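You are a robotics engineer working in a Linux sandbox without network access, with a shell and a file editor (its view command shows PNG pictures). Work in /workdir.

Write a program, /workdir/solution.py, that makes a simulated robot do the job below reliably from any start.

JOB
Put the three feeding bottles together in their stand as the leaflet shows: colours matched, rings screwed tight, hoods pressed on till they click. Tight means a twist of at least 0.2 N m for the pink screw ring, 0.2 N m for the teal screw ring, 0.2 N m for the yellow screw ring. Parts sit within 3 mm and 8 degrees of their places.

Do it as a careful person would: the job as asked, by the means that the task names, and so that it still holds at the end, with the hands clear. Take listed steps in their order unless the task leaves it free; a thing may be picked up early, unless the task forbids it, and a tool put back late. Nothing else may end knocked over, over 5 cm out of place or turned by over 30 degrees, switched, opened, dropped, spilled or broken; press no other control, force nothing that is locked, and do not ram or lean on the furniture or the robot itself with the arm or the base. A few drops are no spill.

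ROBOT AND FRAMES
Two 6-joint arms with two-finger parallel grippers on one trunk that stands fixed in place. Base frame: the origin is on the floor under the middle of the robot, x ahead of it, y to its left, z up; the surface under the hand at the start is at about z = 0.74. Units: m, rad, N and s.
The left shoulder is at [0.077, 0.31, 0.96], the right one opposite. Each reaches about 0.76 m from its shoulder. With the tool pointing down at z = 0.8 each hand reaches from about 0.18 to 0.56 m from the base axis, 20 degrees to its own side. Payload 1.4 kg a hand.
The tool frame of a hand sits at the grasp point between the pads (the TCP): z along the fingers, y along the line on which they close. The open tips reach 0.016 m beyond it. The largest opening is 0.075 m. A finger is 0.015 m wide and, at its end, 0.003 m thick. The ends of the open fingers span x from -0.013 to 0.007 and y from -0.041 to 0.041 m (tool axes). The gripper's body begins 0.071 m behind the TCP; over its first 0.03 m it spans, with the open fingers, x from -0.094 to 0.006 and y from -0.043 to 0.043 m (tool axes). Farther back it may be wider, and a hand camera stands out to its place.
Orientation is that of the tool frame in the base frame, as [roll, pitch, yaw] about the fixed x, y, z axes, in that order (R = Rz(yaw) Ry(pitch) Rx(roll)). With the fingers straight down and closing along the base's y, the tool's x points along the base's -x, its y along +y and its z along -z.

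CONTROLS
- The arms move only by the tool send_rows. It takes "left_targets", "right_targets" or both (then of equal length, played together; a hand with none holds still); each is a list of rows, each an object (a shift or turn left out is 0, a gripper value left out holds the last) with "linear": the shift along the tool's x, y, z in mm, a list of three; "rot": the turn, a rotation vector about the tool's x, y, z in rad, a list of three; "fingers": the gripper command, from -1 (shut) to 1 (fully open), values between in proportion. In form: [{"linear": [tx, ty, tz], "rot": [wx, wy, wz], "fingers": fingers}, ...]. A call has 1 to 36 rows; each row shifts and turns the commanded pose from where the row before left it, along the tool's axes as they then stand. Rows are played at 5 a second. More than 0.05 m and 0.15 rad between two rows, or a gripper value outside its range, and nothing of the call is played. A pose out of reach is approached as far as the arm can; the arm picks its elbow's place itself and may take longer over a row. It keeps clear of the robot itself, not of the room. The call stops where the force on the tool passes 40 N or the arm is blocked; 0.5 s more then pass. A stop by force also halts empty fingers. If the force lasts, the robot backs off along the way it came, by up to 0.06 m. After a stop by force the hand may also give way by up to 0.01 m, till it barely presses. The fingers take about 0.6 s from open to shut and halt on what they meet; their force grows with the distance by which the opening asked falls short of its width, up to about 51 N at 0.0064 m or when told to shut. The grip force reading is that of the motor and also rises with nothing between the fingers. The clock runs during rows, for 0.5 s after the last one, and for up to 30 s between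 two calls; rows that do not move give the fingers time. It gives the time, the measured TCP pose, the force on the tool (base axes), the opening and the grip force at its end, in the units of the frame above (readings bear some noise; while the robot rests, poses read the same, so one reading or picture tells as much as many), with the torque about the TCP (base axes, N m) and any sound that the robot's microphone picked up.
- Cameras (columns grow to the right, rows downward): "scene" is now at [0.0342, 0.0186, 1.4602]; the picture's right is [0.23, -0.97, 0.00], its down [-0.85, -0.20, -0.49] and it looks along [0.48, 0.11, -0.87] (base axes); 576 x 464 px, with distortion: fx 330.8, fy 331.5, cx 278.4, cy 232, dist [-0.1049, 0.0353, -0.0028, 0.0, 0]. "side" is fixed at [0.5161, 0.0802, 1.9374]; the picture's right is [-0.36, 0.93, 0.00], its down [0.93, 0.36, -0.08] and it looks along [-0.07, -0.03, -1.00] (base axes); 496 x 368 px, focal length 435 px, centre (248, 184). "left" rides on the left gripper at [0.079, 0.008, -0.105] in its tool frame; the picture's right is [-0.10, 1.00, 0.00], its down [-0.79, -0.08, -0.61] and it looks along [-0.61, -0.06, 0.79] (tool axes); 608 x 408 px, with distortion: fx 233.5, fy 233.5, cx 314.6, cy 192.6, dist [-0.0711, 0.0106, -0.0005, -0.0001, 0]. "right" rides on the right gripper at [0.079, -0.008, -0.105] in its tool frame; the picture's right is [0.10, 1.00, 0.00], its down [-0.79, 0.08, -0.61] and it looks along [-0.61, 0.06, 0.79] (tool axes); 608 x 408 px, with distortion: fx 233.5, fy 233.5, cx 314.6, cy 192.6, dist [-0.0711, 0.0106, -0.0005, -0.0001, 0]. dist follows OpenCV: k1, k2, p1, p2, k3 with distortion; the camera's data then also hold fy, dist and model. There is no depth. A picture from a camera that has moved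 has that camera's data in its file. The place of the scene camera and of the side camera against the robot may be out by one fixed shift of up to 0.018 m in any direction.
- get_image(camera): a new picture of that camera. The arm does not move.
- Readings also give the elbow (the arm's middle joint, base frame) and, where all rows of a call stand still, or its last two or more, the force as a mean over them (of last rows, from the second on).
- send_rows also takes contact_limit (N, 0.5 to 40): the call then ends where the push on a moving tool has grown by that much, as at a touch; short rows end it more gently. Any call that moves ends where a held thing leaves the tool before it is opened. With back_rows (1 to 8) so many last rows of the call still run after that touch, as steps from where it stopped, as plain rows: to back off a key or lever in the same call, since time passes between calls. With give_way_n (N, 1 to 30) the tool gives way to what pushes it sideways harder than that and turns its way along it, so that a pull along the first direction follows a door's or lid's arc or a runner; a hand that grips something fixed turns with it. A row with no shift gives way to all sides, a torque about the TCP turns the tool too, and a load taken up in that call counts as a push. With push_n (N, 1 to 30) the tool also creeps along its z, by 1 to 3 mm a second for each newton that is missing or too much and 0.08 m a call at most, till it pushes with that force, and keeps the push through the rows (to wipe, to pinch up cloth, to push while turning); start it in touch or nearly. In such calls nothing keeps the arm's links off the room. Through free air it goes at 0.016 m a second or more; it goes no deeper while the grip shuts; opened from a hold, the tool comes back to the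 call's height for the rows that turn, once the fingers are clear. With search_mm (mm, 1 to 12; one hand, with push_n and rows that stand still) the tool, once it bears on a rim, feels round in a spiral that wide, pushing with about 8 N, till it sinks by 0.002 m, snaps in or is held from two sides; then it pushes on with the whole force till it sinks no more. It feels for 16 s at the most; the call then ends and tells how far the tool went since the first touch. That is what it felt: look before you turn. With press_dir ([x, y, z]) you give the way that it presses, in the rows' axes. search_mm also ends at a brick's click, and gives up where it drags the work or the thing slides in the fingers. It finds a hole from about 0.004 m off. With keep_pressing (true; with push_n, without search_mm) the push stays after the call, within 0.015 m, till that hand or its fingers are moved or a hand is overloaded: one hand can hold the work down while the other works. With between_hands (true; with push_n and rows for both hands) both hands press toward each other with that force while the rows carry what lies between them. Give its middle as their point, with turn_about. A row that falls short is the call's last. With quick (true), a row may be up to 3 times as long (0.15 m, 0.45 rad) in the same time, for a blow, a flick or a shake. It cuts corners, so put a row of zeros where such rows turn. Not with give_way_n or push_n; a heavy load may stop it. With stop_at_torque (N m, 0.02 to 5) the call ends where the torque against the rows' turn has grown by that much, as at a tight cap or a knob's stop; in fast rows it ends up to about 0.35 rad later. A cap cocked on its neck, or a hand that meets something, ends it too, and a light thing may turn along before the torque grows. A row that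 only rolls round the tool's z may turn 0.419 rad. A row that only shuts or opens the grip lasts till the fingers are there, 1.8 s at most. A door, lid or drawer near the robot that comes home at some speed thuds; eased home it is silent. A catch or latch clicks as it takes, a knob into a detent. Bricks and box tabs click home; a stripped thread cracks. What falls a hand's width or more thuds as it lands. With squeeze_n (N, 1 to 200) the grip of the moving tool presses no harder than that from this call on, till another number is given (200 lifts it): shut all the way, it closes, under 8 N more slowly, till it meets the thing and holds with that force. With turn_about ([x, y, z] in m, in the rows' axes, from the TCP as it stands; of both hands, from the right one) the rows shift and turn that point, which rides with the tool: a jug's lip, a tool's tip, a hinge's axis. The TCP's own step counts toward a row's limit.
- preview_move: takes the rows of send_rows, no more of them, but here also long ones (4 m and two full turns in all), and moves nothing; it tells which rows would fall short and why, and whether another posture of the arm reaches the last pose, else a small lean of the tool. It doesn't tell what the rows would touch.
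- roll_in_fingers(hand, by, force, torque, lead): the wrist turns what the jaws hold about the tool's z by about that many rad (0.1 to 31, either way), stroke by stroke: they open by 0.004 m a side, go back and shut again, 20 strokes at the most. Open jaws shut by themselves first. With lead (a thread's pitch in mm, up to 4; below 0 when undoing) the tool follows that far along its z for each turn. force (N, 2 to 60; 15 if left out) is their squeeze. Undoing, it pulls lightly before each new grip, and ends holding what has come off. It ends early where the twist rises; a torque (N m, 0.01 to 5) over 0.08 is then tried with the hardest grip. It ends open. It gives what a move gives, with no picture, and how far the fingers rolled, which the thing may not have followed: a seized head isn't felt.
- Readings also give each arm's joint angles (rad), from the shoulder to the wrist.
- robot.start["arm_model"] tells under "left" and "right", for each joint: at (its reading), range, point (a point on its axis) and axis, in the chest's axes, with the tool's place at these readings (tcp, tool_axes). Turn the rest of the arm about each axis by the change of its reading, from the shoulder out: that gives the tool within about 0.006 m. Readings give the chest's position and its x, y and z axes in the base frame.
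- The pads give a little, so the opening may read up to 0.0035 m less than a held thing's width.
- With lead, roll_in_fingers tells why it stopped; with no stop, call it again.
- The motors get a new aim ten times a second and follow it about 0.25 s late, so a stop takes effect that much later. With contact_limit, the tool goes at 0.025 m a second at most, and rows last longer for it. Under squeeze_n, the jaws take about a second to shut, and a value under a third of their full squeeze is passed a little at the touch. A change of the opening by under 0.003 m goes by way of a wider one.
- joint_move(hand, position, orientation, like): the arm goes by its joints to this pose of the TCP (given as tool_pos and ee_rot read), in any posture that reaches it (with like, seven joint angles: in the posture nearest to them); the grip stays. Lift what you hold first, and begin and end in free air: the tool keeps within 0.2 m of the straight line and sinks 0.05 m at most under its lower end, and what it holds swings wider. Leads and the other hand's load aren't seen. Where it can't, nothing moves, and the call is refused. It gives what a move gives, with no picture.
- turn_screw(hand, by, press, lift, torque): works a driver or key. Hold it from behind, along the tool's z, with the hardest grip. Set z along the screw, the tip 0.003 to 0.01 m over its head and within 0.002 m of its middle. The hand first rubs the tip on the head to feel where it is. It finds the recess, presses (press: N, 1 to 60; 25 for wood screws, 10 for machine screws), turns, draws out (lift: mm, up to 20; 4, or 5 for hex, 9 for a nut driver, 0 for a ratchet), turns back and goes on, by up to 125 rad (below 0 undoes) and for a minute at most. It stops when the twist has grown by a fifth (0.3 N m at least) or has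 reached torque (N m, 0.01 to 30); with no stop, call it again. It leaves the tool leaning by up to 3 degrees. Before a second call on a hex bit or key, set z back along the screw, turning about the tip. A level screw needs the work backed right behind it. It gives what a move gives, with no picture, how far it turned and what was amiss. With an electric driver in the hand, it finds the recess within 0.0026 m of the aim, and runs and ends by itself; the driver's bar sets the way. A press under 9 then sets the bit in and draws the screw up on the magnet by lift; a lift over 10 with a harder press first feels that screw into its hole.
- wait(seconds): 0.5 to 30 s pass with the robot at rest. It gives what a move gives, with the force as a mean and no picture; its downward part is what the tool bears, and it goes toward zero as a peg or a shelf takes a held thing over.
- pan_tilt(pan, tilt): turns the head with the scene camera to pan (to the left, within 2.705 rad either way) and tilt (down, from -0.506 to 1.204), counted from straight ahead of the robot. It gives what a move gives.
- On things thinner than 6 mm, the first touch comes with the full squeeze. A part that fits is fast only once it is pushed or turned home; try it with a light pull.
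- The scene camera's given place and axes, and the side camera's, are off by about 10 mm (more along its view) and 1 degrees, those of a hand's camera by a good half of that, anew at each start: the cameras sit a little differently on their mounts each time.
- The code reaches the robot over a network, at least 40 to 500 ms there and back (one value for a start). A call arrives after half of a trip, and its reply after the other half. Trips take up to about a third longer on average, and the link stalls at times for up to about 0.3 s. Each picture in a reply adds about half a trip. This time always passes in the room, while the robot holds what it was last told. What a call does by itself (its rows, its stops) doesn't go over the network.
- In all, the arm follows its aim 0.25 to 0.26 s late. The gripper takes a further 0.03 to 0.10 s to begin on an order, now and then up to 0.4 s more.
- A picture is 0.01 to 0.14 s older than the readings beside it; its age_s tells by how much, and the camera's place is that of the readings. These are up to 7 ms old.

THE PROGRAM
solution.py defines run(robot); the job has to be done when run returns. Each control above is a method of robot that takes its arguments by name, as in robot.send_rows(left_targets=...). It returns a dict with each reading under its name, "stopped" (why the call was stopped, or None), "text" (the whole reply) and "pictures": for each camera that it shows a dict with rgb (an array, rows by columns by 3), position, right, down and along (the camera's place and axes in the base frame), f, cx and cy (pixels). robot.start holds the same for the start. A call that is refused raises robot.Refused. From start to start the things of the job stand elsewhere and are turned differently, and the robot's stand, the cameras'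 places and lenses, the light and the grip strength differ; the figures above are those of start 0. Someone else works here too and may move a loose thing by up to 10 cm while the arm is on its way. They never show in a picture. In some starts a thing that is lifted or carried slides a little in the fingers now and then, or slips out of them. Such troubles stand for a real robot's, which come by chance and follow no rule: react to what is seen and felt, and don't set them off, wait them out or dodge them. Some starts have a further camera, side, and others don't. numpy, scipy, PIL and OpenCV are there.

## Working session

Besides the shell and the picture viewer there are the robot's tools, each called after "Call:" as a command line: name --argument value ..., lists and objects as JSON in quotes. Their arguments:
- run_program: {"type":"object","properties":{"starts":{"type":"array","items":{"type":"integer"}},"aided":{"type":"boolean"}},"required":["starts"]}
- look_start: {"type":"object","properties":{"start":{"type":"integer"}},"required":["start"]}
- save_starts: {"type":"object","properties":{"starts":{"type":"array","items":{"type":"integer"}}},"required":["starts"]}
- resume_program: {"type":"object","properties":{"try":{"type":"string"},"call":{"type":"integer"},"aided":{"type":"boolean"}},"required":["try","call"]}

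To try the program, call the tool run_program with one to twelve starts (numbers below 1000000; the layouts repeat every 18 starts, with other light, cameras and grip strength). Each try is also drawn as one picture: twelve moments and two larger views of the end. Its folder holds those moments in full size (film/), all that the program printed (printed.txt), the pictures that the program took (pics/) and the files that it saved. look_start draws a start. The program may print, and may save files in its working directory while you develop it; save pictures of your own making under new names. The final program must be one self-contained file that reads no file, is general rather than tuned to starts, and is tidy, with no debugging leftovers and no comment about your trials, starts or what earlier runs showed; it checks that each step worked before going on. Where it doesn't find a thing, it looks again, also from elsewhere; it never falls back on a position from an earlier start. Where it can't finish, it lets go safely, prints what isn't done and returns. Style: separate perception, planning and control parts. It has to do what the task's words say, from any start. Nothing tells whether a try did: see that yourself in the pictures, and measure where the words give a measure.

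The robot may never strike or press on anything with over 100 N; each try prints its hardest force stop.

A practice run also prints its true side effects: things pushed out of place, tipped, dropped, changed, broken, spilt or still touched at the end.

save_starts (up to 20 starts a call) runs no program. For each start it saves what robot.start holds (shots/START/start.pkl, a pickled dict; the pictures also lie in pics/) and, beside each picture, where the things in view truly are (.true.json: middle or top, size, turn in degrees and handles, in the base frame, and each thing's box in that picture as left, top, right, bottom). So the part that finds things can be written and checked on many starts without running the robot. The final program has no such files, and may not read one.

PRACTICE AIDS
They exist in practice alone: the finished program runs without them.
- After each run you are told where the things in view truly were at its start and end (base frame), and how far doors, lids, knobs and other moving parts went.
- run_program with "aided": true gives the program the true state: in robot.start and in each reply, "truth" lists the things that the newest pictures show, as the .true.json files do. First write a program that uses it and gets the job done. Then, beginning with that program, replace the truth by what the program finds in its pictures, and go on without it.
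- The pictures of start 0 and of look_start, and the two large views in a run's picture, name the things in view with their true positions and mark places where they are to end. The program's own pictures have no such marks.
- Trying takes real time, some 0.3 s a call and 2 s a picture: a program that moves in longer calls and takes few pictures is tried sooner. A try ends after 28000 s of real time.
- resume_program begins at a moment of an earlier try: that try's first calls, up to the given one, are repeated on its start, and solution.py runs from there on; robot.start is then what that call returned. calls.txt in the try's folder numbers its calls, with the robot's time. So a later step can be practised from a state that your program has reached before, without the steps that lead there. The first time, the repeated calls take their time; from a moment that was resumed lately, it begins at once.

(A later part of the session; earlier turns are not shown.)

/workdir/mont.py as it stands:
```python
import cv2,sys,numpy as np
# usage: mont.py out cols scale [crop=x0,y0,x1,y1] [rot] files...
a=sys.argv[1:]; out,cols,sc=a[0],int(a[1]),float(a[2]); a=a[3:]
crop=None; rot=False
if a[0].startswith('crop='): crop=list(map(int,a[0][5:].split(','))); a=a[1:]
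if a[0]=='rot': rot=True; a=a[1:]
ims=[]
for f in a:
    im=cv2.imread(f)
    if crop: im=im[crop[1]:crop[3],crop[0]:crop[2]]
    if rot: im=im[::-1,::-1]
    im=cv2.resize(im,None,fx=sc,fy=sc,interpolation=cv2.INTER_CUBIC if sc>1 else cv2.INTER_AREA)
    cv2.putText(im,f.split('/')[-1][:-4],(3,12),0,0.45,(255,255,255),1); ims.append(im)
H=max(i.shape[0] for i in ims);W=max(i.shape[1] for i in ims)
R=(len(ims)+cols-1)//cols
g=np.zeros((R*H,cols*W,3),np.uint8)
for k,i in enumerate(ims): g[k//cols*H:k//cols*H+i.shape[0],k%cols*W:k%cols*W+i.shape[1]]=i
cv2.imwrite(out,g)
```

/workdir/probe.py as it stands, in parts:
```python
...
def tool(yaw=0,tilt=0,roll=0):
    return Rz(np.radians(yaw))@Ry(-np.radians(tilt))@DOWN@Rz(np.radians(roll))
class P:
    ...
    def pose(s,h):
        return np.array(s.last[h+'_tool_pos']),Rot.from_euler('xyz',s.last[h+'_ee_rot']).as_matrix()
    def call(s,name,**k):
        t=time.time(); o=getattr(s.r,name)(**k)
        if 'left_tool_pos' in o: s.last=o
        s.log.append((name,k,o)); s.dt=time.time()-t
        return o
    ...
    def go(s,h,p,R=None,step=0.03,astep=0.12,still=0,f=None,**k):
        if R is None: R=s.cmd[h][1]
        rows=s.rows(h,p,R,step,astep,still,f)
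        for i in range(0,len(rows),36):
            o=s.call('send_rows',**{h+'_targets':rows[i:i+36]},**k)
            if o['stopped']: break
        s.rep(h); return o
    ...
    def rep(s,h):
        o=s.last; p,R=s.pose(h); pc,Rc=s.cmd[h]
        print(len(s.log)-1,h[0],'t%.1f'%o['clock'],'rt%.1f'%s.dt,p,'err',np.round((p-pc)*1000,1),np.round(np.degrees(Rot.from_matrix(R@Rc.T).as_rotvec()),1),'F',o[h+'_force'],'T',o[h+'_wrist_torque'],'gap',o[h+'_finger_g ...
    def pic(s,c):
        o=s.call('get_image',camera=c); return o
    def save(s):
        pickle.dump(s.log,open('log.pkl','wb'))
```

View /workdir/v/a.png

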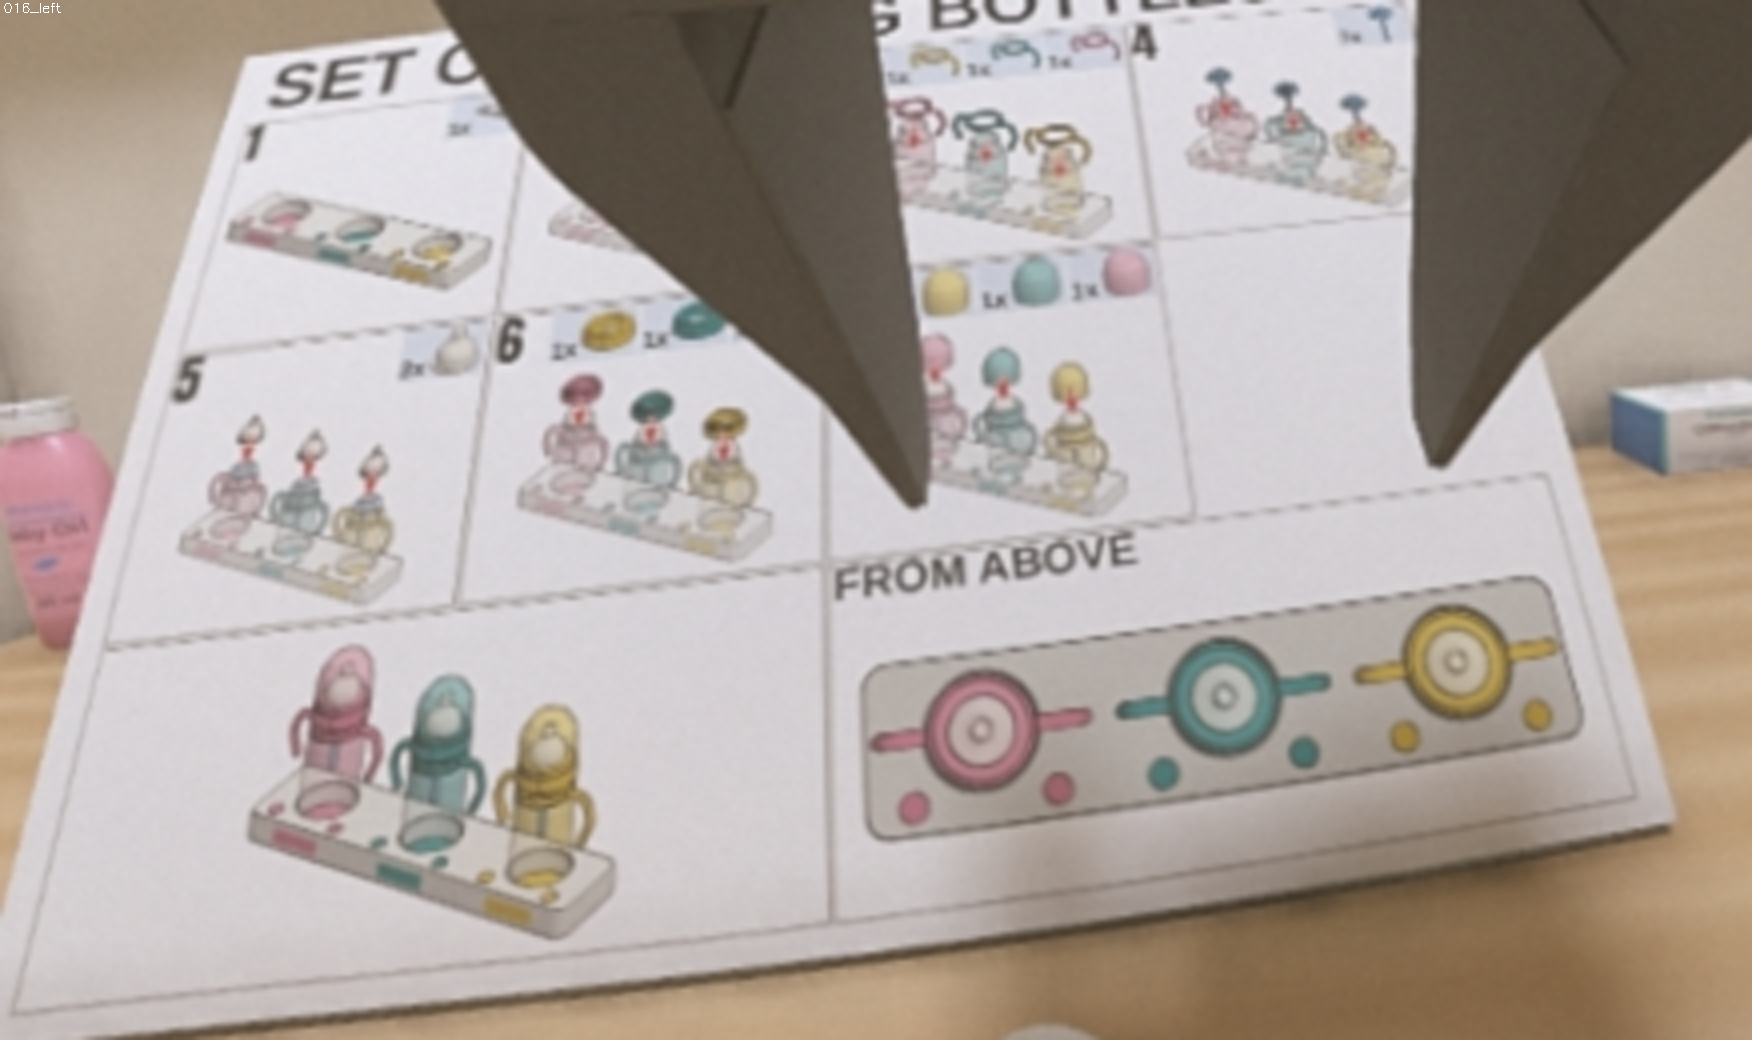

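```bash
cd /workdir; cat > kin.py <<'E'
import numpy as np
from math import sin,cos,atan2,acos,asin,hypot,pi,sqrt
def rx(a): c,s=cos(a),sin(a); return np.array([[1,0,0],[0,c,-s],[0,s,c]])
def ry(a): c,s=cos(a),sin(a); return np.array([[c,0,s],[0,1,0],[-s,0,c]])
def rz(a): c,s=cos(a),sin(a); return np.array([[c,-s,0],[s,c,0],[0,0,1]])
T0=np.array([[0,0,1.],[0,1,0],[-1,0,0]])
BASE={'left':np.array([.06,.3,.96]),'right':np.array([.06,-.3,.96])}
def canon(h,r):
    s=-1 if h=='left' else 1
    return np.array([s*r[0],r[1],r[3]-pi/2,r[4],-s*(r[5]-pi/2),s*r[6]])
LO=np.array([-2.5,-1.536,-1.536,-1.536,-1.536,-2.059]);HI=np.array([2.5,2.059,1.483,1.536,1.536,2.059])
def fk(h,q):
    R=rz(q[0]);p=BASE[h]+R@[.02,0,0]
    R=R@ry(q[1]);p=p+R@[0,0,.264]
    R=R@ry(q[2]);p=p+R@[.245,0,.06]
    R=R@ry(q[3]);p=p+R@[.074,0,0]
    R=R@rz(q[4])@rx(q[5]);p=p+R@[.1663,0,-.044]
    return p,R@T0
def ik(h,p,R,m=0.03):
    F=R@T0.T; W=p-F@[.1663,0,-.044]-BASE[h]
    q0=atan2(W[1],W[0]); G=rz(-q0)@F
    q4=asin(np.clip(G[1,0],-1,1)); s=atan2(-G[2,0],G[0,0]); q5=atan2(-G[1,2],G[1,1])
    x=hypot(W[0],W[1])-.02-.074*cos(s); z=W[2]+.074*sin(s)
    a,b=.264,hypot(.245,.06); d=hypot(x,z)
    if d>a+b-.002 or d<.1: return None
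    q1=atan2(x,z)-acos((a*a+d*d-b*b)/(2*a*d))
    q2=pi-acos((a*a+b*b-d*d)/(2*a*b))-atan2(.245,.06)
    q=np.array([q0,q1,q2,s-q1-q2,q4,q5])
    if (q<LO+m).any() or (q>HI-m).any(): return None
    return q
E
cat > t2.py <<'E'
def jgo(s,h,q,still=0):
    q0=ik(h,*s.cmd[h],m=-1)
    n=max(1,int(np.ceil(np.abs(q-q0).max()/0.07)))
    rows=[]
    for i in range(1,n+1):
        rows+=s.rows(h,*fk(h,q0+(q-q0)*i/n),step=0.048,astep=0.145)
    rows+=[dict(linear=[0,0,0])]*still
    for i in range(0,len(rows),36): o=s.call('send_rows',**{h+'_targets':rows[i:i+36]})
    o['qcmd']=q; o['hand']=h
    print(h[0],np.round(q,2),'dq',np.round((q-q0)*1000),'e',np.round((canon(h,o[h+'_joint angles'])-q)*1000),o['stopped'] or '')
def run(robot):
    s=P(robot); rng=np.random.default_rng(1)
    for h,sg in (('left',1),('right',-1)):
        s.go(h,s.pose(h)[0]*[1,1,0]+[0,0,1.0])
        p=np.array([0.25,sg*0.45,1.0]);R=tool(sg*35)
        o=s.call('joint_move',hand=h,position=p.tolist(),orientation=Rot.from_matrix(R).as_euler('xyz').tolist())
        s.cmd[h]=(p,R); s.rep(h)
    s.pic('scene')
    s.call('pan_tilt',pan=0.5,tilt=0.95); s.pic('scene')
    s.call('pan_tilt',pan=-0.3,tilt=0.95); s.pic('scene')
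    for h,sg in (('left',1),('right',-1)):
        home=ik(h,*s.cmd[h]); n=0
        while n<26:
            az=sg*rng.uniform(-45,15); r=rng.uniform(.22,.55); z=rng.uniform(.91,1.02)
            p=BASE[h]+rz(np.radians(az))@[r,0,z-.96]
            R=tool(az,rng.uniform(-15,45),0); R=rz(np.radians(rng.uniform(-70,70)))@R
            if n%3==0: R=R@rz(rng.uniform(-1.2,1.2))
            q=ik(h,p,R,0.08)
            if q is None: continue
            q0=ik(h,*s.cmd[h],m=-1); ok=True
            for t in np.linspace(0,1,12):
                pp,RR=fk(h,q0+(q-q0)*t)
                if pp[2]<.905 or (pp+RR@[.079,0,-.105])[2]<.92 or pp[0]>.64: ok=False
            if not ok: continue
            n+=1
            jgo(s,h,q,still=2); s.pic(h)
        q=ik(h,BASE[h]+[.36,-sg*.1,-.04],tool(-sg*15,15))
        jgo(s,h,q)
        for k in range(14):
            jgo(s,h,q+rng.normal(0,1,6)*[0.004,0.01,0.02][k%3],still=0 if k<7 else 2)
        jgo(s,h,home)
    s.save()
E
cat kin.py probe.py t2.py > solution.py
```

```text
(no output)
```

Call:
run_program --starts '[0,14]'

```text
start 0: the program ran to its end; ended at 284 s after 146 calls; force stops 0; side effects: none; picture: runs/004_start0/film.png
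truly, at the start (base frame, m): white bottle stand middle [0.464, 0.236, 0.754], turned -35.0 degrees; pink feeding bottle middle [0.309, 0.488, 0.802], turned -28.0 degrees; pink handle collar middle [0.585, 0.564, 0.775], turned -92.0 degrees; vent straw middle [0.622, -0.088, 0.755], turned 74.0 degrees; teat middle [0.479, 0.051, 0.76], turned 168.0 degrees; teal feeding bottle middle [0.582, 0.447, 0.806], turned -92.0 degrees; teal handle collar middle [0.357, 0.632, 0.769], turned 142.0 degrees; vent straw middle [0.375, -0.315, 0.753], turned -102.0 degrees; teat middle [0.456, -0.094, 0.764], turned 96.0 degrees; yellow feeding bottle middle [0.398, 0.452, 0.806], turned -92.0 degrees; yellow handle collar middle [0.493, 0.567, 0.775], turned -92.0 degrees; vent straw middle [0.525, -0.249, 0.756], turned -34.0 degrees; teat middle [0.442, -0.211, 0.764], turned -90.0 degrees; pink screw ring middle [0.346, 0.051, 0.75], turned 179.0 degrees; pink teat hood middle [0.719, -0.192, 0.766], turned 28.0 degrees; teal screw ring middle [0.362, -0.035, 0.754], turned -90.0 degrees
truly, at the end (base frame, m): white bottle stand middle [0.464, 0.236, 0.754], turned -35.0 degrees; pink feeding bottle middle [0.309, 0.488, 0.802], turned -28.0 degrees; pink handle collar middle [0.585, 0.564, 0.775], turned -92.0 degrees; vent straw middle [0.622, -0.088, 0.755], turned 74.0 degrees; teat middle [0.479, 0.051, 0.76], turned 168.0 degrees; teal feeding bottle middle [0.582, 0.447, 0.806], turned -92.0 degrees; teal handle collar middle [0.357, 0.632, 0.769], turned 142.0 degrees; vent straw middle [0.375, -0.315, 0.753], turned -102.0 degrees; teat middle [0.456, -0.094, 0.764], turned 96.0 degrees; yellow feeding bottle middle [0.398, 0.452, 0.806], turned -92.0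 degrees; yellow handle collar middle [0.493, 0.567, 0.775], turned -92.0 degrees; vent straw middle [0.525, -0.249, 0.756], turned -34.0 degrees; teat middle [0.442, -0.211, 0.764], turned -90.0 degrees; pink screw ring middle [0.346, 0.051, 0.75], turned 179.0 degrees; pink teat hood middle [0.719, -0.192, 0.766], turned 28.0 degrees; teal screw ring middle [0.362, -0.035, 0.754], turned -90.0 degrees
0.27  0.91] dq [-214. -229.  173.   28. -426. 1624.] e [304. -39. -86. -18.  49. -13.] 
r [-0.1   0.14  0.3   0.71  0.57 -1.54] dq [ -512.   250.   -86.  -384.   845. -2459.] e [317. -48. -58. -31.  80.  66.] 
r [ 0.65  0.72 -0.49  0.86 -0.25  0.44] dq [ 750.  589. -785.  145. -818. 1985.] e [ 304.  -12. -243.   99.   13.  -10.] 
r [ 0.19 -0.07  0.59  0.45 -0.47  0.58] dq [-468. -795. 1075. -408. -225.  141.] e [ 311.  -22. -102.   24.   69.   38.] 
r [ 0.29  0.52 -0.38  1.16  0.62 -0.15] dq [ 101.  586. -965.  708. 1088. -731.] e [ 301.  -40. -153.   40.   44.   22.] 
r [ 0.73 -0.14  0.56  0.49 -0.15  0.19] dq [ 445. -655.  937. -665. -770.  343.] e [301. -43. -88.  -9.   7. -14.] 
r [ 0.27  0.33  0.09  0.88 -0.    0.01] dq [-461.  471. -467.  391.  150. -185.] e [315. -61. -92.   9.  53.  21.] 
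r [ 0.27  0.33  0.09  0.88 -0.    0.01] dq [ 1.  1.  2. -3. -1.  2.] e [314. -59. -99.  12.  52.  19.] 
r [0.28 0.34 0.12 0.88 0.01 0.02] dq [ 9.  3. 23.  2. 11. 11.] e [ 309.  -57. -123.   22.   50.    8.] 
r [0.27 0.32 0.07 0.89 0.02 0.01] dq [-13. -20. -49.   4.  12.  -7.] e [ 317.  -36. -101.   18.   54.   16.] 
r [ 0.27  0.33  0.09  0.88 -0.    0.01] dq [  3.  15.  26. -12. -21.  -5.] e [ 314.  -51. -124.   26.   62.   17.] 
r [ 0.26  0.35  0.08  0.87 -0.01  0.02] dq [-14.  23. -16.  -2. -13.  11.] e [ 317.  -55. -108.   28.   63.   10.] 
r [ 0.25  0.34  0.1   0.89 -0.03 -0.  ] dq [ -4.  -8.  26.  16. -14. -23.] e [ 318.  -45. -127.   21.   65.   20.] 
r [0.28 0.33 0.09 0.88 0.   0.01] dq [ 24. -19. -15.  -6.  29.  13.] e [ 300.  -28. -114.   29.   55.    9.] 
r [ 0.28  0.32  0.1   0.89 -0.02  0.02] dq [  1.  -6.  13.   6. -19.  14.] e [ 308.  -31. -125.   24.   60.    6.] 
r [ 0.32  0.32  0.09  0.91 -0.03 -0.03] dq [ 38.  -5.  -8.  22. -14. -55.] e [ 304.  -28. -116.   22.   60.   14.] 
r [ 0.27  0.33  0.09  0.89 -0.    0.  ] dq [-51.  13.  -3. -26.  31.  35.] e [ 313.  -41. -113.   33.   52.    8.] 
r [ 0.28  0.35  0.1   0.89 -0.    0.02] dq [11. 21. 14.  7. -1. 15.] e [ 309.  -53. -125.   27.   55.    7.] 
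r [ 0.25  0.35  0.09  0.91  0.01 -0.01] dq [-25.  -4. -14.  13.   9. -32.] e [ 319.  -50. -113.   17.   51.   20.] 
r [ 0.27  0.34  0.09  0.88 -0.01  0.  ] dq [ 20. -10.  -3. -25. -12.  16.] e [ 308.  -41. -114.   37.   61.   11.] 
r [ 0.28  0.34  0.1   0.89 -0.    0.01] dq [ 9.  8. 13.  5.  3.  8.] e [ 309.  -48. -125.   28.   59.   10.] 
r [-0.66  0.05  0.12  1.4   0.   -0.05] dq [-940. -290.   19.  509.    3.  -60.] e [320.   9. -27. -29. 164. -30.]

start 14: the program ran to its end; ended at 310 s after 146 calls; force stops 0; side effects: none; picture: runs/004_start14/film.png
truly, at the start (base frame, m): white bottle stand middle [0.455, 0.125, 0.754], turned -90.0 degrees; pink feeding bottle middle [0.644, 0.374, 0.802], turned 0.0 degrees; pink handle collar middle [0.522, 0.507, 0.775], turned -90.0 degrees; vent straw middle [0.336, -0.011, 0.753], turned -149.0 degrees; teat middle [0.554, -0.017, 0.76], turned 16.0 degrees; teal feeding bottle middle [0.522, 0.39, 0.806], turned -90.0 degrees; teal handle collar middle [0.325, 0.181, 0.767], turned -43.0 degrees; vent straw middle [0.641, -0.27, 0.753], turned -147.0 degrees; teat middle [0.392, -0.223, 0.764], turned -90.0 degrees; yellow feeding bottle middle [0.353, 0.448, 0.806], turned 101.0 degrees; yellow handle collar middle [0.272, 0.419, 0.767], turned 95.0 degrees; vent straw middle [0.529, -0.387, 0.753], turned -61.0 degrees; teat middle [0.697, -0.321, 0.76], turned -131.0 degrees; pink screw ring middle [0.428, -0.398, 0.75], turned -156.0 degrees; pink teat hood middle [0.643, -0.171, 0.766], turned 26.0 degrees; teal screw ring middle [0.257, -0.05, 0.75], turned 91.0 degrees
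truly, at the end (base frame, m): white bottle stand middle [0.455, 0.125, 0.754], turned -90.0 degrees; pink feeding bottle middle [0.644, 0.374, 0.802], turned 0.0 degrees; pink handle collar middle [0.522, 0.507, 0.775], turned -90.0 degrees; vent straw middle [0.336, -0.011, 0.753], turned -149.0 degrees; teat middle [0.554, -0.017, 0.76], turned 16.0 degrees; teal feeding bottle middle [0.522, 0.39, 0.806], turned -90.0 degrees; teal handle collar middle [0.325, 0.181, 0.767], turned -43.0 degrees; vent straw middle [0.641, -0.27, 0.753], turned -147.0 degrees; teat middle [0.392, -0.223, 0.764], turned -90.0 degrees; yellow feeding bottle middle [0.353, 0.448, 0.806], turned 101.0 degrees; yellow handle collar middle [0.272, 0.419, 0.767], turned 95.0 degrees; vent straw middle [0.529, -0.387, 0.753], turned -61.0 degrees; teat middle [0.697, -0.321, 0.76], turned -131.0 degrees; pink screw ring middle [0.428, -0.398, 0.75], turned -156.0 degrees; pink teat hood middle [0.643, -0.171, 0.766], turned 26.0 degrees; teal screw ring middle [0.257, -0.05, 0.75], turned 91.0 degrees
r [ 0.63  0.11  0.21  1.07  0.15 -0.71] dq [  625.  -228.   306.  -244.   156. -1016.] e [ 1. 13. -8.  3. -9. 19.] 
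r [ 0.42 -0.11  0.38  1.1  -0.27  0.91] dq [-214. -229.  173.   28. -426. 1624.] e [ 4.  7. -3. -5. 12. -6.] 
r [-0.1   0.14  0.3   0.71  0.57 -1.54] dq [ -512.   250.   -86.  -384.   845. -2459.] e [  8. -13.  15.   1. -13.  15.] 
r [ 0.65  0.72 -0.49  0.86 -0.25  0.44] dq [ 750.  589. -785.  145. -818. 1985.] e [  0. -14.  13. -11.   4.  -8.] 
r [ 0.19 -0.07  0.59  0.45 -0.47  0.58] dq [-468. -795. 1075. -408. -225.  141.] e [  6.  15. -11.  10.   4.  -6.] 
r [ 0.29  0.52 -0.38  1.16  0.62 -0.15] dq [ 101.  586. -965.  708. 1088. -731.] e [ -3. -20.  25. -16. -10.   9.] 
r [ 0.73 -0.14  0.56  0.49 -0.15  0.19] dq [ 445. -655.  937. -665. -770.  343.] e [ 1. 10. -9. 14.  6.  1.] 
r [ 0.27  0.33  0.09  0.88 -0.    0.01] dq [-461.  471. -467.  391.  150. -185.] e [  5. -23.  26. -16.  -3.   8.] 
r [ 0.27  0.33  0.09  0.88 -0.    0.01] dq [ 1.  1.  2. -3. -1.  2.] e [  2. -21.  23. -13.  -4.   6.] 
r [0.28 0.34 0.12 0.88 0.01 0.02] dq [ 9.  3. 23.  2. 11. 11.] e [ -2. -17.   2.  -8.  -8.   1.] 
r [0.27 0.32 0.07 0.89 0.02 0.01] dq [-13. -20. -49.   4.  12.  -7.] e [  6.   4.  15.  -5. -11.   9.] 
r [ 0.27  0.33  0.09  0.88 -0.    0.01] dq [  3.  15.  26. -12. -21.  -5.] e [  2. -11.   4.  -5.   3.   7.] 
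r [ 0.26  0.35  0.08  0.87 -0.01  0.02] dq [-14.  23. -16.  -2. -13.  11.] e [  7. -16.  20.  -3.   9.  -1.] 
r [ 0.25  0.34  0.1   0.89 -0.03 -0.  ] dq [ -4.  -8.  26.  16. -14. -23.] e [  4.  -8.   1. -10.  12.   5.] 
r [0.28 0.33 0.09 0.88 0.   0.01] dq [ 24. -19. -15.  -6.  29.  13.] e [-2.  9. 14. -1. -8. -3.] 
r [ 0.28  0.32  0.1   0.89 -0.02  0.02] dq [  1.  -6.  13.   6. -19.  14.] e [ 1.  5.  1. -8.  6. -3.] 
r [ 0.32  0.32  0.09  0.91 -0.03 -0.03] dq [ 38.  -5.  -8.  22. -14. -55.] e [ 1.  7.  8.  2.  8. 12.] 
r [ 0.27  0.33  0.09  0.89 -0.    0.  ] dq [-51.  13.  -3. -26.  31.  35.] e [ 6. -6. 11.  8. -2. -6.] 
r [ 0.28  0.35  0.1   0.89 -0.    0.02] dq [11. 21. 14.  7. -1. 15.] e [  1. -15.  -1.  -3.  -3.  -3.] 
r [ 0.25  0.35  0.09  0.91  0.01 -0.01] dq [-25.  -4. -14.  13.   9. -32.] e [  8. -12.  13.  -6.  -3.  13.] 
r [ 0.27  0.34  0.09  0.88 -0.01  0.  ] dq [ 20. -10.  -3. -25. -12.  16.] e [-0. -1.  6.  5.  3. -1.] 
r [ 0.28  0.34  0.1   0.89 -0.    0.01] dq [ 9.  8. 13.  5.  3.  8.] e [  2. -10.  -6.  -0.   1.  -2.] 
r [-0.66  0.05  0.12  1.4   0.   -0.05] dq [-940. -290.   19.  509.    3.  -60.] e [20. 11. -6. -6. -7.  7.]
```

```bash
cd /workdir; sed -n '1,12p;40,56p' runs/004_start0/printed.txt | cut -c1-200; ls -la --time-style=full-iso runs/004_start*/{log.pkl,solution.py}; python3 -c "
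import pickle
L=pickle.load(open('runs/004_start0/log.pkl','rb'))
base=set(L[0][2])
for i,(n,k,o) in enumerate(L):
    ex={a:b for a,b in o.items() if a not in base and 'allow' not in a and a not in('qcmd','hand','taken')}
    if ex or o['stopped']: print(i,n,ex,o['stopped'])
"
```

```text
1 l t0.8 rt0.4 [0.2687 0.4553 0.9972] err [-1.1 -0.2 -2.8] [-0.1  0.2  0.2] F [-1.0, -0.1, -1.6] T [0.06, -0.02, -0.03] gap 0.0749 0.1 
2 l t1.9 rt0.4 [0.2524 0.4518 0.9991] err [ 2.4  1.8 -0.9] [ 0.2  0.3 -0.9] F [1.7, 0.6, 1.3] T [-0.01, 0.03, -0.03] gap 0.0749 0.1 
3 r t2.7 rt0.4 [ 0.2922 -0.1586  0.9977] err [-1.5 -0.7 -2.3] [-0.1  0.3  0. ] F [-1.3, -0.6, -0.7] T [0.04, 0.01, -0.01] gap 0.0749 0.0 
4 r t4.5 rt0.9 [ 0.3033 -0.3615  1.0064] err [53.3 88.5  6.4] [ 7.6 -6.3 19.5] F [0.6, 1.7, -0.5] T [0.0, -0.03, -0.02] gap 0.0749 0.0 stopped (right hand): the arm was blocked (forearm on something o
l [-0.16  0.62 -0.23  0.53 -0.36  0.24] dq [-819.  568. -354. -868. -357.  195.] e [ -3. -16.  20.  14.   1.   2.] 
l [-0.23  0.34 -0.22  1.4  -0.01  0.1 ] dq [ -74. -280.   10.  867.  351. -141.] e [-1. 13.  6. -5. -5. 21.] 
l [-0.58  0.46 -0.12  1.22  0.01 -0.55] dq [-350.  112.  104. -171.   12. -652.] e [  0. -24.  27. -10.  -9.  21.] 
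l [-0.64  0.01  0.21  0.74  0.45 -0.45] dq [ -54. -448.  329. -487.  442.  100.] e [  2.   6.   1.   9. -18.   3.] 
l [-0.49 -0.04  0.13  1.32 -0.23  0.93] dq [ 151.  -47.  -79.  578. -674. 1380.] e [-9.  7. 16. -4.  9.  2.] 
l [ 0.02  0.66 -0.57  1.23 -0.66  1.19] dq [ 500.  702. -697.  -82. -437.  259.] e [-8. -8.  6. 15. 11.  7.] 
l [-0.31  0.3   0.16  0.86  0.33 -0.67] dq [ -321.  -364.   726.  -373.   989. -1860.] e [  2.  13.  -1.   2. -14.  22.] 
l [-0.55  0.64 -0.58  1.11 -0.4   0.75] dq [-247.  340. -737.  248. -731. 1418.] e [ -4. -27.  50. -26.   7.  -6.] 
l [-0.28  0.31  0.1   0.86 -0.01 -0.  ] dq [-11. -22.   3. -20. -14.  14.] e [-2. 15.  3.  2.  6.  4.] 
l [-0.27  0.33  0.08  0.89  0.   -0.01] dq [ 12.  24. -18.  25.  16. -13.] e [ -9.  -7.  19. -11.  -5.  14.] 
l [-0.26  0.32  0.08  0.89  0.   -0.01] dq [ 6. -5. -3. -1. -3.  8.] e [-9. -2. 13. -5. -4.  7.] 
l [-0.3   0.37  0.08  0.85  0.01 -0.02] dq [-40.  43.  -1. -32.  14.  -9.] e [  3.  -5.  16.   5. -12.  13.] 
l [-0.27  0.33  0.09  0.89 -0.   -0.01] dq [ 33. -38.  12.  32. -15.  10.] e [-11.  19.   2. -10.   4.   4.] 
l [-0.28  0.32  0.09  0.89  0.   -0.02] dq [ -6.  -7.   1.   3.   1. -11.] e [-5. 14.  1. -9.  0. 14.] 
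l [0.66 0.05 0.12 1.4  0.   0.05] dq [ 935. -269.   26.  507.   -0.   66.] e [ -8.  28. -14.  -1.  10.   5.] 
r [ 0.98 -0.33  0.45  1.02 -0.31 -0.3 ] dq [1634. -384.  327. -376. -310. -252.] e [296. -47. -62. -35. -22. -24.] 
r [ 0.35  0.24 -0.14  1.37 -0.15  0.98] dq [-630.  569. -583.  350.  162. 1280.] e [ 299.  -49. -109.   13.   48.  -17.] 
r [ 0.66 -0.19  0.27  1.33  0.38 -1.16] dq [  312.  -430.   410.   -41.   531. -2142.] e [294. -47. -78. -11.   2. -12.] 
r [ 0.17  0.36 -0.09  1.17  0.31 -1.25] dq [-486.  550. -367. -160.  -71.  -85.] e [ 304.  -51. -111.   34.   69.    5.] 
r [-0.11 -0.25  0.58  0.94  0.1  -0.29] dq [-278. -613.  672. -233. -216.  956.] e [307. -17. -63. -19. 106.  19.] 
r [ 0.51  0.1   0.03  1.04  0.09 -0.21] dq [ 612.  350. -549.  102.   -7.   87.] e [ 292.  -51. -102.    4.   40.  -12.] 
r [ 0.3   0.15  0.13  1.42  0.17 -0.07] dq [-211.   54.  101.  380.   82.  135.] e [ 311.  -44. -113.    3.   42.  -20.] 
r [-0.17  0.52 -0.15  0.81  0.45 -0.81] dq [-466.  375. -282. -607.  274. -741.] e [ 322.  -25. -107.   22.   87.   59.] 
r [ 0.28  0.24 -0.03  1.25 -0.24  1.12] dq [ 448. -281.  118.  438. -681. 1931.] e [ 293.  -21. -129.   15.   71.  -16.] 
r [-0.35 -0.21  0.39  1.22  0.56 -0.85] dq [ -625.  -455.   421.   -32.   800. -1969.] e [296.  -8. -51. -13. 112.  10.] 
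-rw-r--r-- 1 agent agent 44258561 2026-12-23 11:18:28.819800093 +0000 runs/004_start0/log.pkl
-rw-r--r-- 1 agent agent     5587 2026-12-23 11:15:28.091694423 +0000 runs/004_start0/solution.py
-rw-r--r-- 1 agent agent 44241884 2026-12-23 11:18:39.287799623 +0000 runs/004_start14/log.pkl
-rw-r--r-- 1 agent agent     5587 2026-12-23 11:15:27.499463871 +0000 runs/004_start14/solution.py
4 joint_move {'the right forearm leant on something, up to 38 N': '', 'hardest press of base, trunk or arm so far': '37 N', 'stops so far': 1, 'stopped (right hand)': 'the arm was blocked (forearm on something outside); the commanded pose is now the measured one'} stopped (right hand): the arm was blocked (forearm on something outside); the commanded pose is now the measured one
6 pan_tilt {'the right forearm leant on something, up to 5 N': '', 'hardest press of base, trunk or arm so far': '37 N', 'stops so far': 1} None
8 pan_tilt {'the right forearm leant on something, up to 5 N': '', 'hardest press of base, trunk or arm so far': '37 N', 'stops so far': 1} None
10 send_rows {'left_mean force': [-2.4, -0.15, -0.28], 'right_mean force': [0.3, 2.18, -0.08], 'the right forearm leant on something, up to 6 N': '', 'hardest press of base, trunk or arm so far': '37 N', 'stops so far': 1} None
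12 send_rows {'left_mean force': [1.47, 0.11, 0.28], 'right_mean force': [0.42, 2.43, -0.53], 'the right forearm leant on something, up to 5 N': '', 'hardest press of base, trunk or arm so far': '37 N', 'stops so far': 1} None
14 send_rows {'left_mean force': [0.36, -0.35, 0.95], 'right_mean force': [0.31, 2.17, -0.79], 'the right forearm leant on something, up to 5 N': '', 'hardest press of base, trunk or arm so far': '37 N', 'stops so far': 1} None
16 send_rows {'left_mean force': [1.33, -0.73, 1.12], 'right_mean force': [0.5, 2.1, -0.45], 'the right forearm leant on something, up to 5 N': '', 'hardest press of base, trunk or arm so far': '37 N', 'stops so far': 1} None
18 send_rows {'left_mean force': [-0.15, -0.16, -0.28], 'right_mean force': [0.37, 2.12, -0.7], 'the right forearm leant on something, up to 5 N': '', 'hardest press of base, trunk or arm so far': '37 N', 'stops so far': 1} None
20 send_rows {'left_mean force': [-2.17, -0.43, -0.8], 'right_mean force': [0.4, 1.79, -0.48], 'the right forearm leant on something, up to 5 N': '', 'hardest press of base, trunk or arm so far': '37 N', 'stops so far': 1} None
22 send_rows {'left_mean force': [1.52, -0.19, 0.28], 'right_mean force': [-0.01, 2.02, -0.34], 'the right forearm leant on something, up to 5 N': '', 'hardest press of base, trunk or arm so far': '37 N', 'stops so far': 1} None
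24 send_rows {'left_mean force': [-2.47, 1.51, -1.25], 'right_mean force': [0.39, 2.2, -0.25], 'the right forearm leant on something, up to 5 N': '', 'hardest press of base, trunk or arm so far': '37 N', 'stops so far': 1} None
26 send_rows {'left_mean force': [1.0, -0.56, 0.0], 'right_mean force': [0.75, 2.33, -0.21], 'the right forearm leant on something, up to 5 N': '', 'hardest press of base, trunk or arm so far': '37 N', 'stops so far': 1} None
28 send_rows {'left_mean force': [-0.88, -0.35, -0.5], 'right_mean force': [0.12, 2.07, -0.09], 'the right forearm leant on something, up to 5 N': '', 'hardest press of base, trunk or arm so far': '37 N', 'stops so far': 1} None
30 send_rows {'left_mean force': [-1.8, 1.44, -1.05], 'right_mean force': [0.26, 1.96, 0.19], 'the right forearm leant on something, up to 5 N': '', 'hardest press of base, trunk or arm so far': '37 N', 'stops so far': 1} None
32 send_rows {'left_mean force': [-0.27, 0.38, 0.53], 'right_mean force': [0.33, 2.09, -0.18], 'the right forearm leant on something, up to 5 N': '', 'hardest press of base, trunk or arm so far': '37 N', 'stops so far': 1} None
34 send_rows {'left_mean force': [1.89, -0.03, 0.43], 'right_mean force': [0.36, 2.24, 0.18], 'the right forearm leant on something, up to 5 N': '', 'hardest press of base, trunk or arm so far': '37 N', 'stops so far': 1} None
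36 send_rows {'left_mean force': [0.76, -0.23, 0.16], 'right_mean force': [0.43, 1.86, -0.3], 'the right forearm leant on something, up to 5 N': '', 'hardest press of base, trunk or arm so far': '37 N', 'stops so far': 1} None
38 send_rows {'left_mean force': [-1.32, 0.73, -0.69], 'right_mean force': [0.26, 2.09, -0.16], 'the right forearm leant on something, up to 5 N': '', 'hardest press of base, trunk or arm so far': '37 N', 'stops so far': 1} None
40 send_rows {'left_mean force': [1.24, -0.8, 0.52], 'right_mean force': [0.57, 2.15, -0.5], 'the right forearm leant on something, up to 5 N': '', 'hardest press of base, trunk or arm so far': '37 N', 'stops so far': 1} None
42 send_rows {'left_mean force': [-2.39, 1.26, -0.92], 'right_mean force': [0.22, 1.7, -0.22], 'the right forearm leant on something, up to 5 N': '', 'hardest press of base, trunk or arm so far': '37 N', 'stops so far': 1} None
44 send_rows {'left_mean force': [1.3, -0.54, 0.54], 'right_mean force': [0.37, 1.76, -0.4], 'the right forearm leant on something, up to 5 N': '', 'hardest press of base, trunk or arm so far': '37 N', 'stops so far': 1} None
46 send_rows {'left_mean force': [0.75, -0.21, 0.22], 'right_mean force': [0.4, 2.57, -0.37], 'the right forearm leant on something, up to 5 N': '', 'hardest press of base, trunk or arm so far': '37 N', 'stops so far': 1} None
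48 send_rows {'left_mean force': [-1.84, 0.06, -0.57], 'right_mean force': [0.14, 2.03, -0.19], 'the right forearm leant on something, up to 5 N': '', 'hardest press of base, trunk or arm so far': '37 N', 'stops so far': 1} None
50 send_rows {'left_mean force': [1.25, -0.06, 0.82], 'right_mean force': [0.29, 1.98, -0.19], 'the right forearm leant on something, up to 5 N': '', 'hardest press of base, trunk or arm so far': '37 N', 'stops so far': 1} None
52 send_rows {'left_mean force': [-1.3, -0.36, -0.79], 'right_mean force': [0.57, 1.91, 0.05], 'the right forearm leant on something, up to 5 N': '', 'hardest press of base, trunk or arm so far': '37 N', 'stops so far': 1} None
54 send_rows {'left_mean force': [0.38, 0.22, -0.46], 'right_mean force': [0.31, 2.08, -0.26], 'the right forearm leant on something, up to 5 N': '', 'hardest press of base, trunk or arm so far': '37 N', 'stops so far': 1} None
56 send_rows {'left_mean force': [1.1, 0.54, 0.55], 'right_mean force': [0.12, 2.1, 0.01], 'the right forearm leant on something, up to 5 N': '', 'hardest press of base, trunk or arm so far': '37 N', 'stops so far': 1} None
58 send_rows {'left_mean force': [-2.56, -0.61, -1.02], 'right_mean force': [0.52, 2.09, 0.08], 'the right forearm leant on something, up to 4 N': '', 'hardest press of base, trunk or arm so far': '37 N', 'stops so far': 1} None
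60 send_rows {'left_mean force': [0.71, 0.87, 0.44], 'right_mean force': [0.37, 2.15, -0.07], 'the right forearm leant on something, up to 5 N': '', 'hardest press of base, trunk or arm so far': '37 N', 'stops so far': 1} None
62 send_rows {'the right forearm leant on something, up to 5 N': '', 'hardest press of base, trunk or arm so far': '37 N', 'stops so far': 1} None
63 send_rows {'the right forearm leant on something, up to 5 N': '', 'hardest press of base, trunk or arm so far': '37 N', 'stops so far': 1} None
64 send_rows {'the right forearm leant on something, up to 5 N': '', 'hardest press of base, trunk or arm so far': '37 N', 'stops so far': 1} None
65 send_rows {'the right forearm leant on something, up to 4 N': '', 'hardest press of base, trunk or arm so far': '37 N', 'stops so far': 1} None
66 send_rows {'the right forearm leant on something, up to 4 N': '', 'hardest press of base, trunk or arm so far': '37 N', 'stops so far': 1} None
67 send_rows {'the right forearm leant on something, up to 5 N': '', 'hardest press of base, trunk or arm so far': '37 N', 'stops so far': 1} None
68 send_rows {'the right forearm leant on something, up to 4 N': '', 'hardest press of base, trunk or arm so far': '37 N', 'stops so far': 1} None
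69 send_rows {'the right forearm leant on something, up to 5 N': '', 'hardest press of base, trunk or arm so far': '37 N', 'stops so far': 1} None
70 send_rows {'left_mean force': [0.93, 0.13, 0.3], 'right_mean force': [0.65, 2.33, -0.42], 'the right forearm leant on something, up to 5 N': '', 'hardest press of base, trunk or arm so far': '37 N', 'stops so far': 1} None
71 send_rows {'left_mean force': [1.55, -0.17, 0.08], 'right_mean force': [0.33, 2.16, -0.06], 'the right forearm leant on something, up to 4 N': '', 'hardest press of base, trunk or arm so far': '37 N', 'stops so far': 1} None
72 send_rows {'left_mean force': [-1.7, 0.57, -0.68], 'right_mean force': [0.34, 2.44, -0.06], 'the right forearm leant on something, up to 4 N': '', 'hardest press of base, trunk or arm so far': '37 N', 'stops so far': 1} None
73 send_rows {'left_mean force': [-1.63, 0.44, -0.47], 'right_mean force': [0.26, 1.94, -0.32], 'the right forearm leant on something, up to 4 N': '', 'hardest press of base, trunk or arm so far': '37 N', 'stops so far': 1} None
74 send_rows {'left_mean force': [-1.34, 0.81, -0.15], 'right_mean force': [0.7, 2.26, -0.21], 'the right forearm leant on something, up to 5 N': '', 'hardest press of base, trunk or arm so far': '37 N', 'stops so far': 1} None
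75 send_rows {'left_mean force': [1.11, -0.71, 0.24], 'right_mean force': [0.05, 2.11, -0.27], 'the right forearm leant on something, up to 6 N': '', 'hardest press of base, trunk or arm so far': '37 N', 'stops so far': 1} None
76 send_rows {'left_mean force': [0.67, -0.13, -0.22], 'right_mean force': [0.29, 1.77, -0.32], 'the right forearm leant on something, up to 4 N': '', 'hardest press of base, trunk or arm so far': '37 N', 'stops so far': 1} None
77 send_rows {'the right forearm leant on something, up to 5 N': '', 'hardest press of base, trunk or arm so far': '37 N', 'stops so far': 1} None
78 send_rows {'left_mean force': [0.72, 0.33, 0.37], 'right_mean force': [0.32, 1.02, 1.53], 'hardest press of base, trunk or arm so far': '37 N', 'stops so far': 1} None
80 send_rows {'left_mean force': [1.04, 0.37, 0.13], 'right_mean force': [-1.3, -0.76, -1.48], 'hardest press of base, trunk or arm so far': '37 N', 'stops so far': 1} None
82 send_rows {'left_mean force': [0.68, 0.48, 0.01], 'right_mean force': [0.36, 0.58, 0.75], 'hardest press of base, trunk or arm so far': '37 N', 'stops so far': 1} None
84 send_rows {'left_mean force': [0.64, 0.46, 0.21], 'right_mean force': [-1.03, -0.84, -0.72], 'hardest press of base, trunk or arm so far': '37 N', 'stops so far': 1} None
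86 send_rows {'left_mean force': [0.56, 0.24, -0.11], 'right_mean force': [0.7, 0.43, 0.36], 'hardest press of base, trunk or arm so far': '37 N', 'stops so far': 1} None
88 send_rows {'left_mean force': [0.62, 0.16, 0.3], 'right_mean force': [-1.13, -1.14, -1.79], 'hardest press of base, trunk or arm so far': '37 N', 'stops so far': 1} None
90 send_rows {'left_mean force': [0.61, 0.1, 0.36], 'right_mean force': [-0.48, 0.35, 0.17], 'hardest press of base, trunk or arm so far': '37 N', 'stops so far': 1} None
92 send_rows {'left_mean force': [0.56, 0.29, -0.13], 'right_mean force': [-1.88, -0.11, -0.71], 'hardest press of base, trunk or arm so far': '37 N', 'stops so far': 1} None
94 send_rows {'left_mean force': [0.46, 0.41, 0.22], 'right_mean force': [1.35, 0.44, -0.21], 'hardest press of base, trunk or arm so far': '37 N', 'stops so far': 1} None
96 send_rows {'left_mean force': [0.35, 0.11, -0.02], 'right_mean force': [1.01, 0.14, 0.74], 'hardest press of base, trunk or arm so far': '37 N', 'stops so far': 1} None
98 send_rows {'left_mean force': [0.53, 0.48, 0.04], 'right_mean force': [-0.56, -1.7, -0.61], 'hardest press of base, trunk or arm so far': '37 N', 'stops so far': 1} None
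100 send_rows {'left_mean force': [0.33, 0.12, -0.06], 'right_mean force': [0.45, 0.57, -0.38], 'hardest press of base, trunk or arm so far': '37 N', 'stops so far': 1} None
102 send_rows {'left_mean force': [0.44, 0.29, -0.18], 'right_mean force': [-0.75, -1.31, -0.93], 'hardest press of base, trunk or arm so far': '37 N', 'stops so far': 1} None
104 send_rows {'left_mean force': [0.39, -0.1, -0.34], 'right_mean force': [1.41, 1.05, 0.53], 'hardest press of base, trunk or arm so far': '37 N', 'stops so far': 1} None
106 send_rows {'left_mean force': [0.38, 0.08, 0.05], 'right_mean force': [1.4, 0.47, 0.19], 'hardest press of base, trunk or arm so far': '37 N', 'stops so far': 1} None
108 send_rows {'left_mean force': [0.48, 0.3, -0.27], 'right_mean force': [-1.95, -0.36, -1.2], 'hardest press of base, trunk or arm so far': '37 N', 'stops so far': 1} None
110 send_rows {'left_mean force': [0.27, 0.01, 0.23], 'right_mean force': [1.18, 0.47, 0.4], 'hardest press of base, trunk or arm so far': '37 N', 'stops so far': 1} None
112 send_rows {'left_mean force': [0.51, -0.08, 0.17], 'right_mean force': [-1.11, 0.22, -1.2], 'hardest press of base, trunk or arm so far': '37 N', 'stops so far': 1} None
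114 send_rows {'left_mean force': [0.56, 0.22, -0.32], 'right_mean force': [-1.64, -0.81, -1.34], 'hardest press of base, trunk or arm so far': '37 N', 'stops so far': 1} None
116 send_rows {'left_mean force': [0.25, -0.05, 0.4], 'right_mean force': [1.2, 1.06, 0.85], 'hardest press of base, trunk or arm so far': '37 N', 'stops so far': 1} None
118 send_rows {'left_mean force': [-0.01, 0.29, -0.21], 'right_mean force': [0.73, 0.99, 0.39], 'hardest press of base, trunk or arm so far': '37 N', 'stops so far': 1} None
120 send_rows {'hardest press of base, trunk or arm so far': '37 N', 'stops so far': 1} None
121 send_rows {'left_mean force': [0.32, 0.29, -0.04], 'right_mean force': [-1.06, 0.31, -0.09], 'hardest press of base, trunk or arm so far': '37 N', 'stops so far': 1} None
123 send_rows {'left_mean force': [0.29, -0.07, 0.05], 'right_mean force': [-2.04, -2.98, -1.53], 'hardest press of base, trunk or arm so far': '37 N', 'stops so far': 1} None
125 send_rows {'left_mean force': [0.01, 0.27, 0.19], 'right_mean force': [1.23, 1.19, 0.58], 'hardest press of base, trunk or arm so far': '37 N', 'stops so far': 1} None
127 send_rows {'left_mean force': [0.26, -0.22, 0.21], 'right_mean force': [-2.25, -1.37, -1.48], 'hardest press of base, trunk or arm so far': '37 N', 'stops so far': 1} None
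129 send_rows {'left_mean force': [0.2, 0.17, -0.25], 'right_mean force': [1.03, 0.81, 0.78], 'hardest press of base, trunk or arm so far': '37 N', 'stops so far': 1} None
131 send_rows {'hardest press of base, trunk or arm so far': '37 N', 'stops so far': 1} None
132 send_rows {'hardest press of base, trunk or arm so far': '37 N', 'stops so far': 1} None
133 send_rows {'hardest press of base, trunk or arm so far': '37 N', 'stops so far': 1} None
134 send_rows {'hardest press of base, trunk or arm so far': '37 N', 'stops so far': 1} None
135 send_rows {'hardest press of base, trunk or arm so far': '37 N', 'stops so far': 1} None
136 send_rows {'hardest press of base, trunk or arm so far': '37 N', 'stops so far': 1} None
137 send_rows {'hardest press of base, trunk or arm so far': '37 N', 'stops so far': 1} None
138 send_rows {'hardest press of base, trunk or arm so far': '37 N', 'stops so far': 1} None
139 send_rows {'left_mean force': [0.12, 0.07, -0.18], 'right_mean force': [0.91, 0.18, 0.04], 'hardest press of base, trunk or arm so far': '37 N', 'stops so far': 1} None
140 send_rows {'left_mean force': [0.17, 0.2, -0.12], 'right_mean force': [0.03, -0.15, -0.78], 'hardest press of base, trunk or arm so far': '37 N', 'stops so far': 1} None
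141 send_rows {'left_mean force': [0.09, -0.04, 0.29], 'right_mean force': [-1.45, -0.23, -0.64], 'hardest press of base, trunk or arm so far': '37 N', 'stops so far': 1} None
142 send_rows {'left_mean force': [0.28, -0.03, -0.14], 'right_mean force': [-0.43, -0.26, 0.3], 'hardest press of base, trunk or arm so far': '37 N', 'stops so far': 1} None
143 send_rows {'left_mean force': [0.35, 0.5, 0.18], 'right_mean force': [-0.79, -0.23, -0.15], 'hardest press of base, trunk or arm so far': '37 N', 'stops so far': 1} None
144 send_rows {'left_mean force': [0.1, 0.4, 0.22], 'right_mean force': [-0.94, -0.85, -0.81], 'hardest press of base, trunk or arm so far': '37 N', 'stops so far': 1} None
145 send_rows {'left_mean force': [0.19, 0.4, -0.4], 'right_mean force': [-0.38, -0.51, 0.05], 'hardest press of base, trunk or arm so far': '37 N', 'stops so far': 1} None
146 send_rows {'hardest press of base, trunk or arm so far': '37 N', 'stops so far': 1} None
```

```bash
cd /workdir; cat > t3.py <<'E'
def run(robot):
    s=P(robot)
    for pan,tilt in [(-1.3,0.5),(-0.7,0.4),(0,0.2),(0.8,0.4),(1.5,0.6),(-1.0,1.0)]:
        s.call('pan_tilt',pan=pan,tilt=tilt); s.pic('scene')
    s.save()
E
cat kin.py probe.py t3.py > solution.py
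```

```text
(no output)
```

Call:
run_program --starts '[0]' --aided true

```text
start 0: the program ran to its end; ended at 13 s after 12 calls; force stops 0; side effects: none; picture: runs/005_start0/film.png
truly, at the start (base frame, m): white bottle stand middle [0.464, 0.236, 0.754], turned -35.0 degrees; pink feeding bottle middle [0.309, 0.488, 0.802], turned -28.0 degrees; pink handle collar middle [0.585, 0.564, 0.775], turned -92.0 degrees; vent straw middle [0.622, -0.088, 0.755], turned 74.0 degrees; teat middle [0.479, 0.051, 0.76], turned 168.0 degrees; teal feeding bottle middle [0.582, 0.447, 0.806], turned -92.0 degrees; teal handle collar middle [0.357, 0.632, 0.769], turned 142.0 degrees; vent straw middle [0.375, -0.315, 0.753], turned -102.0 degrees; teat middle [0.456, -0.094, 0.764], turned 96.0 degrees; yellow feeding bottle middle [0.398, 0.452, 0.806], turned -92.0 degrees; yellow handle collar middle [0.493, 0.567, 0.775], turned -92.0 degrees; vent straw middle [0.525, -0.249, 0.756], turned -34.0 degrees; teat middle [0.442, -0.211, 0.764], turned -90.0 degrees; pink screw ring middle [0.346, 0.051, 0.75], turned 179.0 degrees; pink teat hood middle [0.719, -0.192, 0.766], turned 28.0 degrees; teal screw ring middle [0.362, -0.035, 0.754], turned -90.0 degrees
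truly, at the end (base frame, m): white bottle stand middle [0.464, 0.236, 0.754], turned -35.0 degrees; pink feeding bottle middle [0.309, 0.488, 0.802], turned -28.0 degrees; pink handle collar middle [0.585, 0.564, 0.775], turned -92.0 degrees; vent straw middle [0.622, -0.088, 0.755], turned 74.0 degrees; teat middle [0.479, 0.051, 0.76], turned 168.0 degrees; teal feeding bottle middle [0.582, 0.447, 0.806], turned -92.0 degrees; teal handle collar middle [0.357, 0.632, 0.769], turned 142.0 degrees; vent straw middle [0.375, -0.315, 0.753], turned -102.0 degrees; teat middle [0.456, -0.094, 0.764], turned 96.0 degrees; yellow feeding bottle middle [0.398, 0.452, 0.806], turned -92.0 degrees; yellow handle collar middle [0.493, 0.567, 0.775], turned -92.0 degrees; vent straw middle [0.525, -0.249, 0.756], turned -34.0 degrees; teat middle [0.442, -0.211, 0.764], turned -90.0 degrees; pink screw ring middle [0.346, 0.051, 0.75], turned 179.0 degrees; pink teat hood middle [0.719, -0.192, 0.766], turned 28.0 degrees; teal screw ring middle [0.362, -0.035, 0.754], turned -90.0 degrees
```

```bash
cd /workdir; python3 mont.py v/a.png 3 1 $(ls runs/005_start0/pics/*scene.png | tail -6)
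```

```text
(no output)
```

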